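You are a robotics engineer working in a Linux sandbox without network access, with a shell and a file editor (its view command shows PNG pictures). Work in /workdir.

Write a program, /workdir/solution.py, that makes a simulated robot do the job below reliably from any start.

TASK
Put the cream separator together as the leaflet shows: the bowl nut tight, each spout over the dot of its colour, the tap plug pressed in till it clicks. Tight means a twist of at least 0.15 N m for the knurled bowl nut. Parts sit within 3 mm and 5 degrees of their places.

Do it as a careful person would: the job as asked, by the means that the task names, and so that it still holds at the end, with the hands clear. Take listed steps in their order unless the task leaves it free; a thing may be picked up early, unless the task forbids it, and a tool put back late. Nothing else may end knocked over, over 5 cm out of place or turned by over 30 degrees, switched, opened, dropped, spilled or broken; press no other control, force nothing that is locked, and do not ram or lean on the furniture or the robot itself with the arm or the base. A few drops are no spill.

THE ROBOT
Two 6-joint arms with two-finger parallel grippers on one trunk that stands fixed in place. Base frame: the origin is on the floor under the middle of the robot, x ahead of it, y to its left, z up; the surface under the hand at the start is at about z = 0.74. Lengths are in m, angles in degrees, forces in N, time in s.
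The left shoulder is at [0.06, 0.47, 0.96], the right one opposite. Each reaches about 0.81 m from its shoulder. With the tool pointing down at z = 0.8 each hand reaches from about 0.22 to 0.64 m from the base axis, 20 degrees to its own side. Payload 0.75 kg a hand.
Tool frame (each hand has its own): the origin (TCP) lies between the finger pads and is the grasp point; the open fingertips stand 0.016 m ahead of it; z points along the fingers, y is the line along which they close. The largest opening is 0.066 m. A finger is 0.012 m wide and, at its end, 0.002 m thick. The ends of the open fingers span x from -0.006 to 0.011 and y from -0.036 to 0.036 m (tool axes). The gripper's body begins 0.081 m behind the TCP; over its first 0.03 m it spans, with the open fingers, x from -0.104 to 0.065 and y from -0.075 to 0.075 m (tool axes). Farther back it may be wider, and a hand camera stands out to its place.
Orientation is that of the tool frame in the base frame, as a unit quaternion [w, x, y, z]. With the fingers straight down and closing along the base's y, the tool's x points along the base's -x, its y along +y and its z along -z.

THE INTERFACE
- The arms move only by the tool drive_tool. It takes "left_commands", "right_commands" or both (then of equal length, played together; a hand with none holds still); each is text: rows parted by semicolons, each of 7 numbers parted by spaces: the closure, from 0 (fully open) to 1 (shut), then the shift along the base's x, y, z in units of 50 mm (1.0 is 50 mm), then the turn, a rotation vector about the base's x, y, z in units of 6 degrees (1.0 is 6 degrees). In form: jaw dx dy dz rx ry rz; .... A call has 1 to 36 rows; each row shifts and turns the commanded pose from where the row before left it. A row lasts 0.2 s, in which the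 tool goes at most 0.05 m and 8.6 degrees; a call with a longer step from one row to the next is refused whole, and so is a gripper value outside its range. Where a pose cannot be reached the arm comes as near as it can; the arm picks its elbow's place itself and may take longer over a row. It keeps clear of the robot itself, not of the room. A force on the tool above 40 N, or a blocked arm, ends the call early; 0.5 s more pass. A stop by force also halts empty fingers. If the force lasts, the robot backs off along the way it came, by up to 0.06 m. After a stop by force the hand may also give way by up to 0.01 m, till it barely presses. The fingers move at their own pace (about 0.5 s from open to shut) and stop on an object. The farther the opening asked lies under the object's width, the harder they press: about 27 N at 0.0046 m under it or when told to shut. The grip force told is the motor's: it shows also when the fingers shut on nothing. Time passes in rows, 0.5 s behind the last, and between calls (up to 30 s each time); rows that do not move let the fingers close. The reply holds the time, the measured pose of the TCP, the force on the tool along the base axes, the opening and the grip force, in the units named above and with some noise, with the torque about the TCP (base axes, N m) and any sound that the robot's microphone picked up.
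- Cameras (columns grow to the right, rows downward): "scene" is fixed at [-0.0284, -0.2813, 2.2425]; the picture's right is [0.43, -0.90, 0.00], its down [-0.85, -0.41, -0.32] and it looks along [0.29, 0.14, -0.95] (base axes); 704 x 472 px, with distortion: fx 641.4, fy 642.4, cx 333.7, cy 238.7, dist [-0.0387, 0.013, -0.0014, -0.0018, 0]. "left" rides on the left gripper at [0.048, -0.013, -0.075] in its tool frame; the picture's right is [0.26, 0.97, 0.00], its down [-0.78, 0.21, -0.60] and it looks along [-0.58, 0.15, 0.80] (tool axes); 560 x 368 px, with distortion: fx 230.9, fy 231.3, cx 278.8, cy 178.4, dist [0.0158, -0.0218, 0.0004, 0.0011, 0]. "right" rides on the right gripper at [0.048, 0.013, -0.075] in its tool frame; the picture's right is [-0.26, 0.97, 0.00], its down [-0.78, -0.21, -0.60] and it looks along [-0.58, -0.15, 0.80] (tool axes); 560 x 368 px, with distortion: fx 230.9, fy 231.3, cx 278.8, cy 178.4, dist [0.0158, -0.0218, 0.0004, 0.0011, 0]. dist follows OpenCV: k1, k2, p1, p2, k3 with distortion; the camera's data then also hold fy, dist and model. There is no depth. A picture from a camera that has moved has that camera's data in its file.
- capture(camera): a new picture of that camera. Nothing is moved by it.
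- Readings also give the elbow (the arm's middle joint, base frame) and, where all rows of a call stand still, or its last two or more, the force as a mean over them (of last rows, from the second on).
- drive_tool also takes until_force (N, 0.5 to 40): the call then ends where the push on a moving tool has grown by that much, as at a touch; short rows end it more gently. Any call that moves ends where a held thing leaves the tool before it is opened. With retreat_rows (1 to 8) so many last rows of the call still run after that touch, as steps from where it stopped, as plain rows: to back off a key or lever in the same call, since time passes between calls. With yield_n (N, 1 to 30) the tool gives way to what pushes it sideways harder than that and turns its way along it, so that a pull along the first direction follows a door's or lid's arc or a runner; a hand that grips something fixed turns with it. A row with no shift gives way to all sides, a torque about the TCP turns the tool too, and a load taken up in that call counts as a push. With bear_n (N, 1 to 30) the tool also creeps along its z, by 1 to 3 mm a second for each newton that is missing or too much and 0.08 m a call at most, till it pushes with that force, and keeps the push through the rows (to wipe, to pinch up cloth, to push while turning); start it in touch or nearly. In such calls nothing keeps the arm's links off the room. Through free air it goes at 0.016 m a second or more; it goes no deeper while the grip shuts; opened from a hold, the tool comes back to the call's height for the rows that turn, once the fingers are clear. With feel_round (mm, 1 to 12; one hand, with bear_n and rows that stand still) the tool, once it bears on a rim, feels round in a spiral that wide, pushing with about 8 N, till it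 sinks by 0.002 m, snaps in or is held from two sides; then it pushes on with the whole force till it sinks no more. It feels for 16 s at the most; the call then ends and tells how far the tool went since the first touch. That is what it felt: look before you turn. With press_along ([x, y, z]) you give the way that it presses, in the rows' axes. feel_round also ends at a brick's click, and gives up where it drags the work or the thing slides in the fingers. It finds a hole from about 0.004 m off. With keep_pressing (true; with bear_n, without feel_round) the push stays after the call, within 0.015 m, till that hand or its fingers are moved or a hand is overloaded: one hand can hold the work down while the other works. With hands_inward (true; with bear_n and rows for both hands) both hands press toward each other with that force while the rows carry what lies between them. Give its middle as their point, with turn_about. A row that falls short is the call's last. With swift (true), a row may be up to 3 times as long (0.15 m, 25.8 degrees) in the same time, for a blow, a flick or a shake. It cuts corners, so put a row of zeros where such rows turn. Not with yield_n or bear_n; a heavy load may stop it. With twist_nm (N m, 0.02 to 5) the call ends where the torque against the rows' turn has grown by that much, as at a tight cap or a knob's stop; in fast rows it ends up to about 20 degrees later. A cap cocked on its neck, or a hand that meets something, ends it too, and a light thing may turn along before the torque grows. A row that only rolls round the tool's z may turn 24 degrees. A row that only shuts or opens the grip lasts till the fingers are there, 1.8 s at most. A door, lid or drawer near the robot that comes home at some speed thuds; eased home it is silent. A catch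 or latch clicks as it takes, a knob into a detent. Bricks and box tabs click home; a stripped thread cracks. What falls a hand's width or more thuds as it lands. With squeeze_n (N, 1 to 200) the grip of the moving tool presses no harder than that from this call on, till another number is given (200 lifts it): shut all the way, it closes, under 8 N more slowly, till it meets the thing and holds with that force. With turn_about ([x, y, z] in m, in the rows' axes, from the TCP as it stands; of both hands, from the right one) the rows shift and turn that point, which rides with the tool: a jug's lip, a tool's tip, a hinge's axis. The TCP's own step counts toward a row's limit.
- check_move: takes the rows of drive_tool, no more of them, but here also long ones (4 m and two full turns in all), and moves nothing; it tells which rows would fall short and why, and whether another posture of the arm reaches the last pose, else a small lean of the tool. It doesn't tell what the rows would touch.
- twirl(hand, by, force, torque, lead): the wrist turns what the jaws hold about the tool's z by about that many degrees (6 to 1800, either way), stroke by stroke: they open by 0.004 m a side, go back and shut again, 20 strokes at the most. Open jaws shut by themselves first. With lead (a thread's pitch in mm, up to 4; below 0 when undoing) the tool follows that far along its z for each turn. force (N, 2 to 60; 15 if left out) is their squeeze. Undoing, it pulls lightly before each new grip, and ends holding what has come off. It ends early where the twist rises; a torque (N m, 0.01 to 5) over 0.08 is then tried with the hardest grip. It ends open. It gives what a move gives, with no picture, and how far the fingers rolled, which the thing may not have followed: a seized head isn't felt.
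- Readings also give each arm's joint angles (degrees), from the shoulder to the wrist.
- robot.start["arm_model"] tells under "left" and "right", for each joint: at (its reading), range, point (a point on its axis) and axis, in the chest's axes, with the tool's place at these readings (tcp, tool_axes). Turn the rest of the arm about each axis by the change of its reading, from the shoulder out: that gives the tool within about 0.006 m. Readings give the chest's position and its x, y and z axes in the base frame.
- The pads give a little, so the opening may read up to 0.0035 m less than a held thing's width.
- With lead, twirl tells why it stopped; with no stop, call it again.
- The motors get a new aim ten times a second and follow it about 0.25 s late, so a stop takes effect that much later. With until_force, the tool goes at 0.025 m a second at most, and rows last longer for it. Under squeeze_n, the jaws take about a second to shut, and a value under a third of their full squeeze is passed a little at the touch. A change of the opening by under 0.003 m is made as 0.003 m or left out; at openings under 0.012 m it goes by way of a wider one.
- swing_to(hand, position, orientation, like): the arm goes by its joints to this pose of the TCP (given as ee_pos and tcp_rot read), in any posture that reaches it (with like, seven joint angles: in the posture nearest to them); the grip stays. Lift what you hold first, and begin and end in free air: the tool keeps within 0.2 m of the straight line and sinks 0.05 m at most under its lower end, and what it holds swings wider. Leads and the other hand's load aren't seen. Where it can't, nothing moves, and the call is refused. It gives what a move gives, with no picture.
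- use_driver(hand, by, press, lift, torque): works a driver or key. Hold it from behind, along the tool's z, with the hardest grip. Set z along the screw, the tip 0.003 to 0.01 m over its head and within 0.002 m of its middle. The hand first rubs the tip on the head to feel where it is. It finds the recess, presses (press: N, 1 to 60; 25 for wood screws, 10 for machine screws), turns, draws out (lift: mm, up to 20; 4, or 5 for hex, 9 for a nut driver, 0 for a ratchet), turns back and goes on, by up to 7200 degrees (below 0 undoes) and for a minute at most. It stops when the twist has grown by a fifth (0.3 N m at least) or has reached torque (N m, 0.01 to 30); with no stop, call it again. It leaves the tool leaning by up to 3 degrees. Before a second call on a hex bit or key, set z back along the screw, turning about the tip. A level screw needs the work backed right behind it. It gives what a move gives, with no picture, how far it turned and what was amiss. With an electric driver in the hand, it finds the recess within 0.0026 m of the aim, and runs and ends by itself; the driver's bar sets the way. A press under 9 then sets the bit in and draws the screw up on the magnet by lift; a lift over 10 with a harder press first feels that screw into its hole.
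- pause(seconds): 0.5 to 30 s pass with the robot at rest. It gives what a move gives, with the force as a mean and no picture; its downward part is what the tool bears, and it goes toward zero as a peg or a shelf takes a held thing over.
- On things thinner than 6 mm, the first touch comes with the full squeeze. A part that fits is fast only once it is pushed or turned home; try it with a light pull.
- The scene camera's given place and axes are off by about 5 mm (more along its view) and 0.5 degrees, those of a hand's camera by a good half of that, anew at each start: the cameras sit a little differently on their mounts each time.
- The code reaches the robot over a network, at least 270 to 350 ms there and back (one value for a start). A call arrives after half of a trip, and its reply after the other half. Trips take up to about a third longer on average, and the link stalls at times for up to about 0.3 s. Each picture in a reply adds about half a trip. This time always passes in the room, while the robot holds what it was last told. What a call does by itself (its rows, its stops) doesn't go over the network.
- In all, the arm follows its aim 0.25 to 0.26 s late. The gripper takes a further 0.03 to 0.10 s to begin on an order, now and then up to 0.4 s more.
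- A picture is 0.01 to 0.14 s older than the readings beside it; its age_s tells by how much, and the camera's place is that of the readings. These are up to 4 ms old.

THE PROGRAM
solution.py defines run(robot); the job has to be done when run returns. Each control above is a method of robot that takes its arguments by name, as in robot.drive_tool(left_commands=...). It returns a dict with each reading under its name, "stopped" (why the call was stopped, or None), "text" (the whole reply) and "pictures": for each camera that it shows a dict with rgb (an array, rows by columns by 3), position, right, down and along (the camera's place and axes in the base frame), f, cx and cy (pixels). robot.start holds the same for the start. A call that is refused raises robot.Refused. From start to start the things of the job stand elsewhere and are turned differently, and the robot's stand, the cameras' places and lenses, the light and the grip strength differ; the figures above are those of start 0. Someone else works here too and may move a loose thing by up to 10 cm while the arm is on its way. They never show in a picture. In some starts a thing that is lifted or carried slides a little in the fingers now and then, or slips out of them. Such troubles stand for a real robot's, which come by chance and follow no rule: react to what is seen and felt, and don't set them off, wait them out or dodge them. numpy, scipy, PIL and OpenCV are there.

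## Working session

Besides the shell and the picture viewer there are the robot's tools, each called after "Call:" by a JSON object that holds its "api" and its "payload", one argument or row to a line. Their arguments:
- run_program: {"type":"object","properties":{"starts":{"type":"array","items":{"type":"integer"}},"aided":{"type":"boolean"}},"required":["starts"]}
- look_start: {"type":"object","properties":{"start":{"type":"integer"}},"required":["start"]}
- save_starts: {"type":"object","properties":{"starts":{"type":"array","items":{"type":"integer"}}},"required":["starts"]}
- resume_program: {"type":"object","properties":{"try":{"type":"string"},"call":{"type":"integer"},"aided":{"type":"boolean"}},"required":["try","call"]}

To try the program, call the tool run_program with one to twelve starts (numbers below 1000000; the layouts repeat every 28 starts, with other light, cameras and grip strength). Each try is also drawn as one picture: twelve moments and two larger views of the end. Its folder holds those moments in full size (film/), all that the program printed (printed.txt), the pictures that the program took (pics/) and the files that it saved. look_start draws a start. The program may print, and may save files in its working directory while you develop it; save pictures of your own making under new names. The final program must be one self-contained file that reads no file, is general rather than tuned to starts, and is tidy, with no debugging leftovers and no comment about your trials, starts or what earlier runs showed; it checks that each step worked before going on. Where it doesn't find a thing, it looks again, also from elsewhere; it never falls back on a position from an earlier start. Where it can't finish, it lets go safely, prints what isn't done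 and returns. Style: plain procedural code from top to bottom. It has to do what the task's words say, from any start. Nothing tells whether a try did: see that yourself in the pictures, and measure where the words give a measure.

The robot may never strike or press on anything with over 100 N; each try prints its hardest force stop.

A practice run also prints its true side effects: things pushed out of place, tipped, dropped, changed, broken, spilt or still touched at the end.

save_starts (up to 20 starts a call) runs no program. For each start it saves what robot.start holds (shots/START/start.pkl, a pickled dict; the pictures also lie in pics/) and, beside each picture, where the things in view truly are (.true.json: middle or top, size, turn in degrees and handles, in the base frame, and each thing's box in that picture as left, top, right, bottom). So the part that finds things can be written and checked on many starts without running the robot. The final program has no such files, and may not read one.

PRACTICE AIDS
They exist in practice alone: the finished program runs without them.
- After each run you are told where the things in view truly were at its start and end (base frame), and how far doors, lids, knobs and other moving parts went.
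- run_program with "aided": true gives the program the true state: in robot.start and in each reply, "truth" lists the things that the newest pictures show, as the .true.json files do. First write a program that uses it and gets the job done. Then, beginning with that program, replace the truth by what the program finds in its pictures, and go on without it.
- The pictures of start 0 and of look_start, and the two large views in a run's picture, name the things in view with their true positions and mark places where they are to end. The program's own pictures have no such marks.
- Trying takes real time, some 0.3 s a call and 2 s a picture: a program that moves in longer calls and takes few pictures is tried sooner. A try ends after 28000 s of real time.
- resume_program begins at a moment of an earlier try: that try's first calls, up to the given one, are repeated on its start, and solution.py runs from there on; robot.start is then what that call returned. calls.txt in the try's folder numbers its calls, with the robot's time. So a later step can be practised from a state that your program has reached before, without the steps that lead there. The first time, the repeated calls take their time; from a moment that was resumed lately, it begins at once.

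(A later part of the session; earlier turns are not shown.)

View /workdir/tmp/m.png

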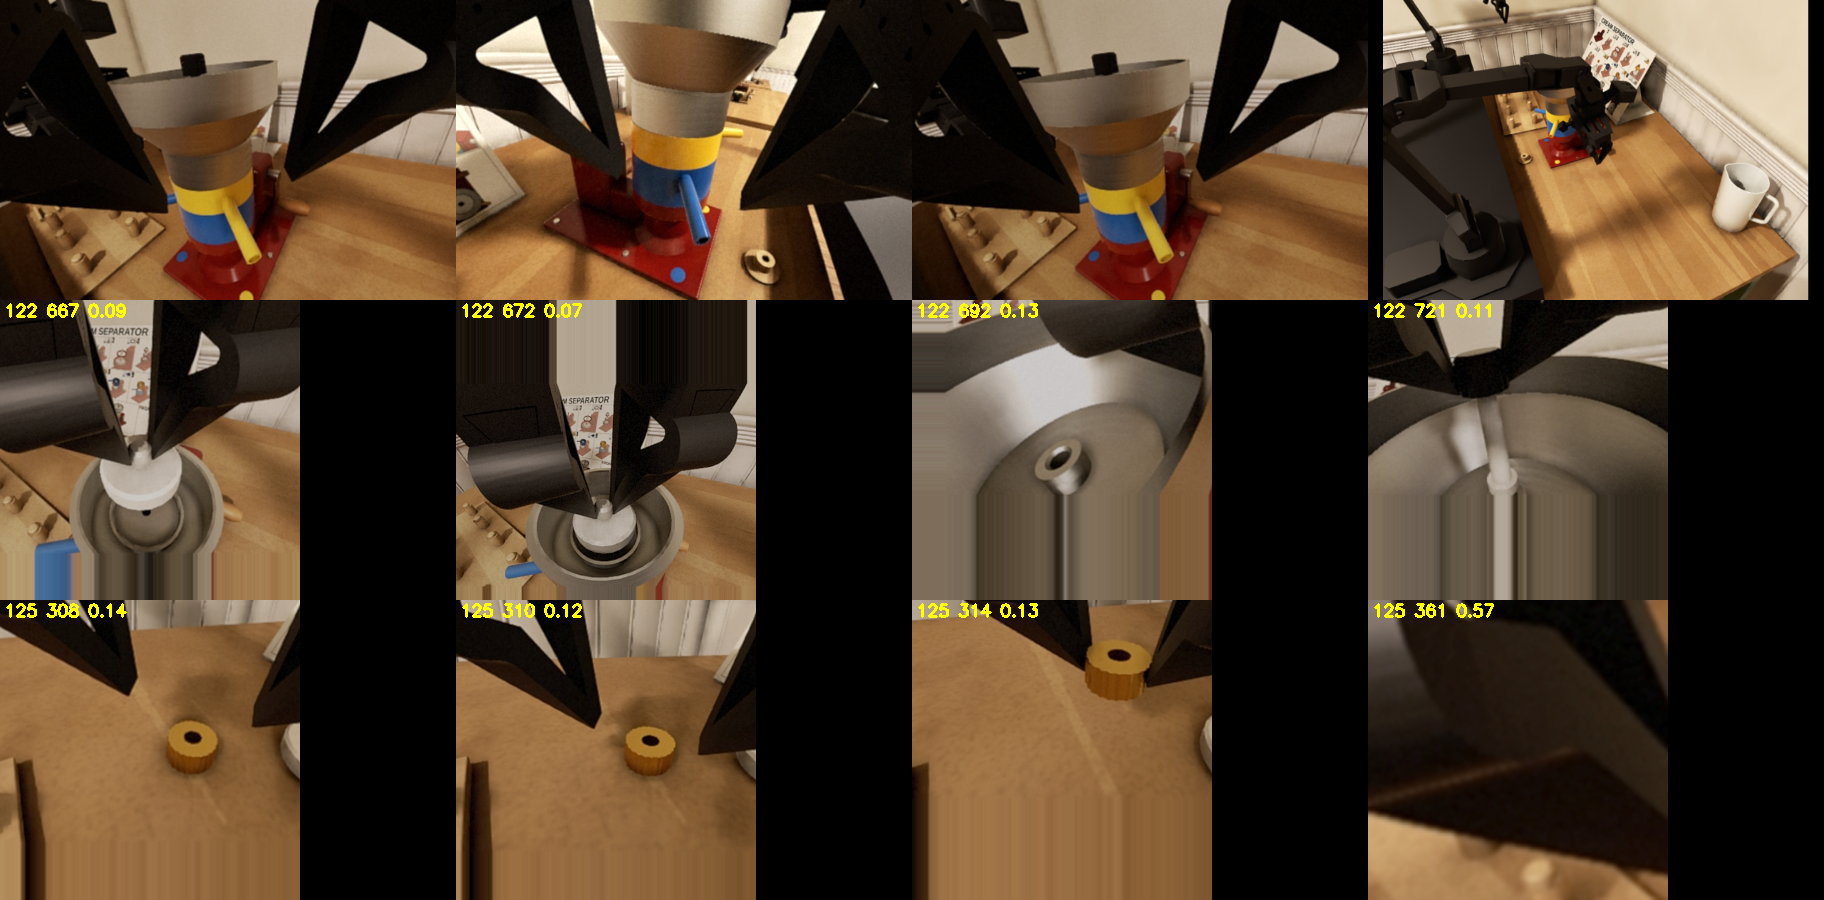

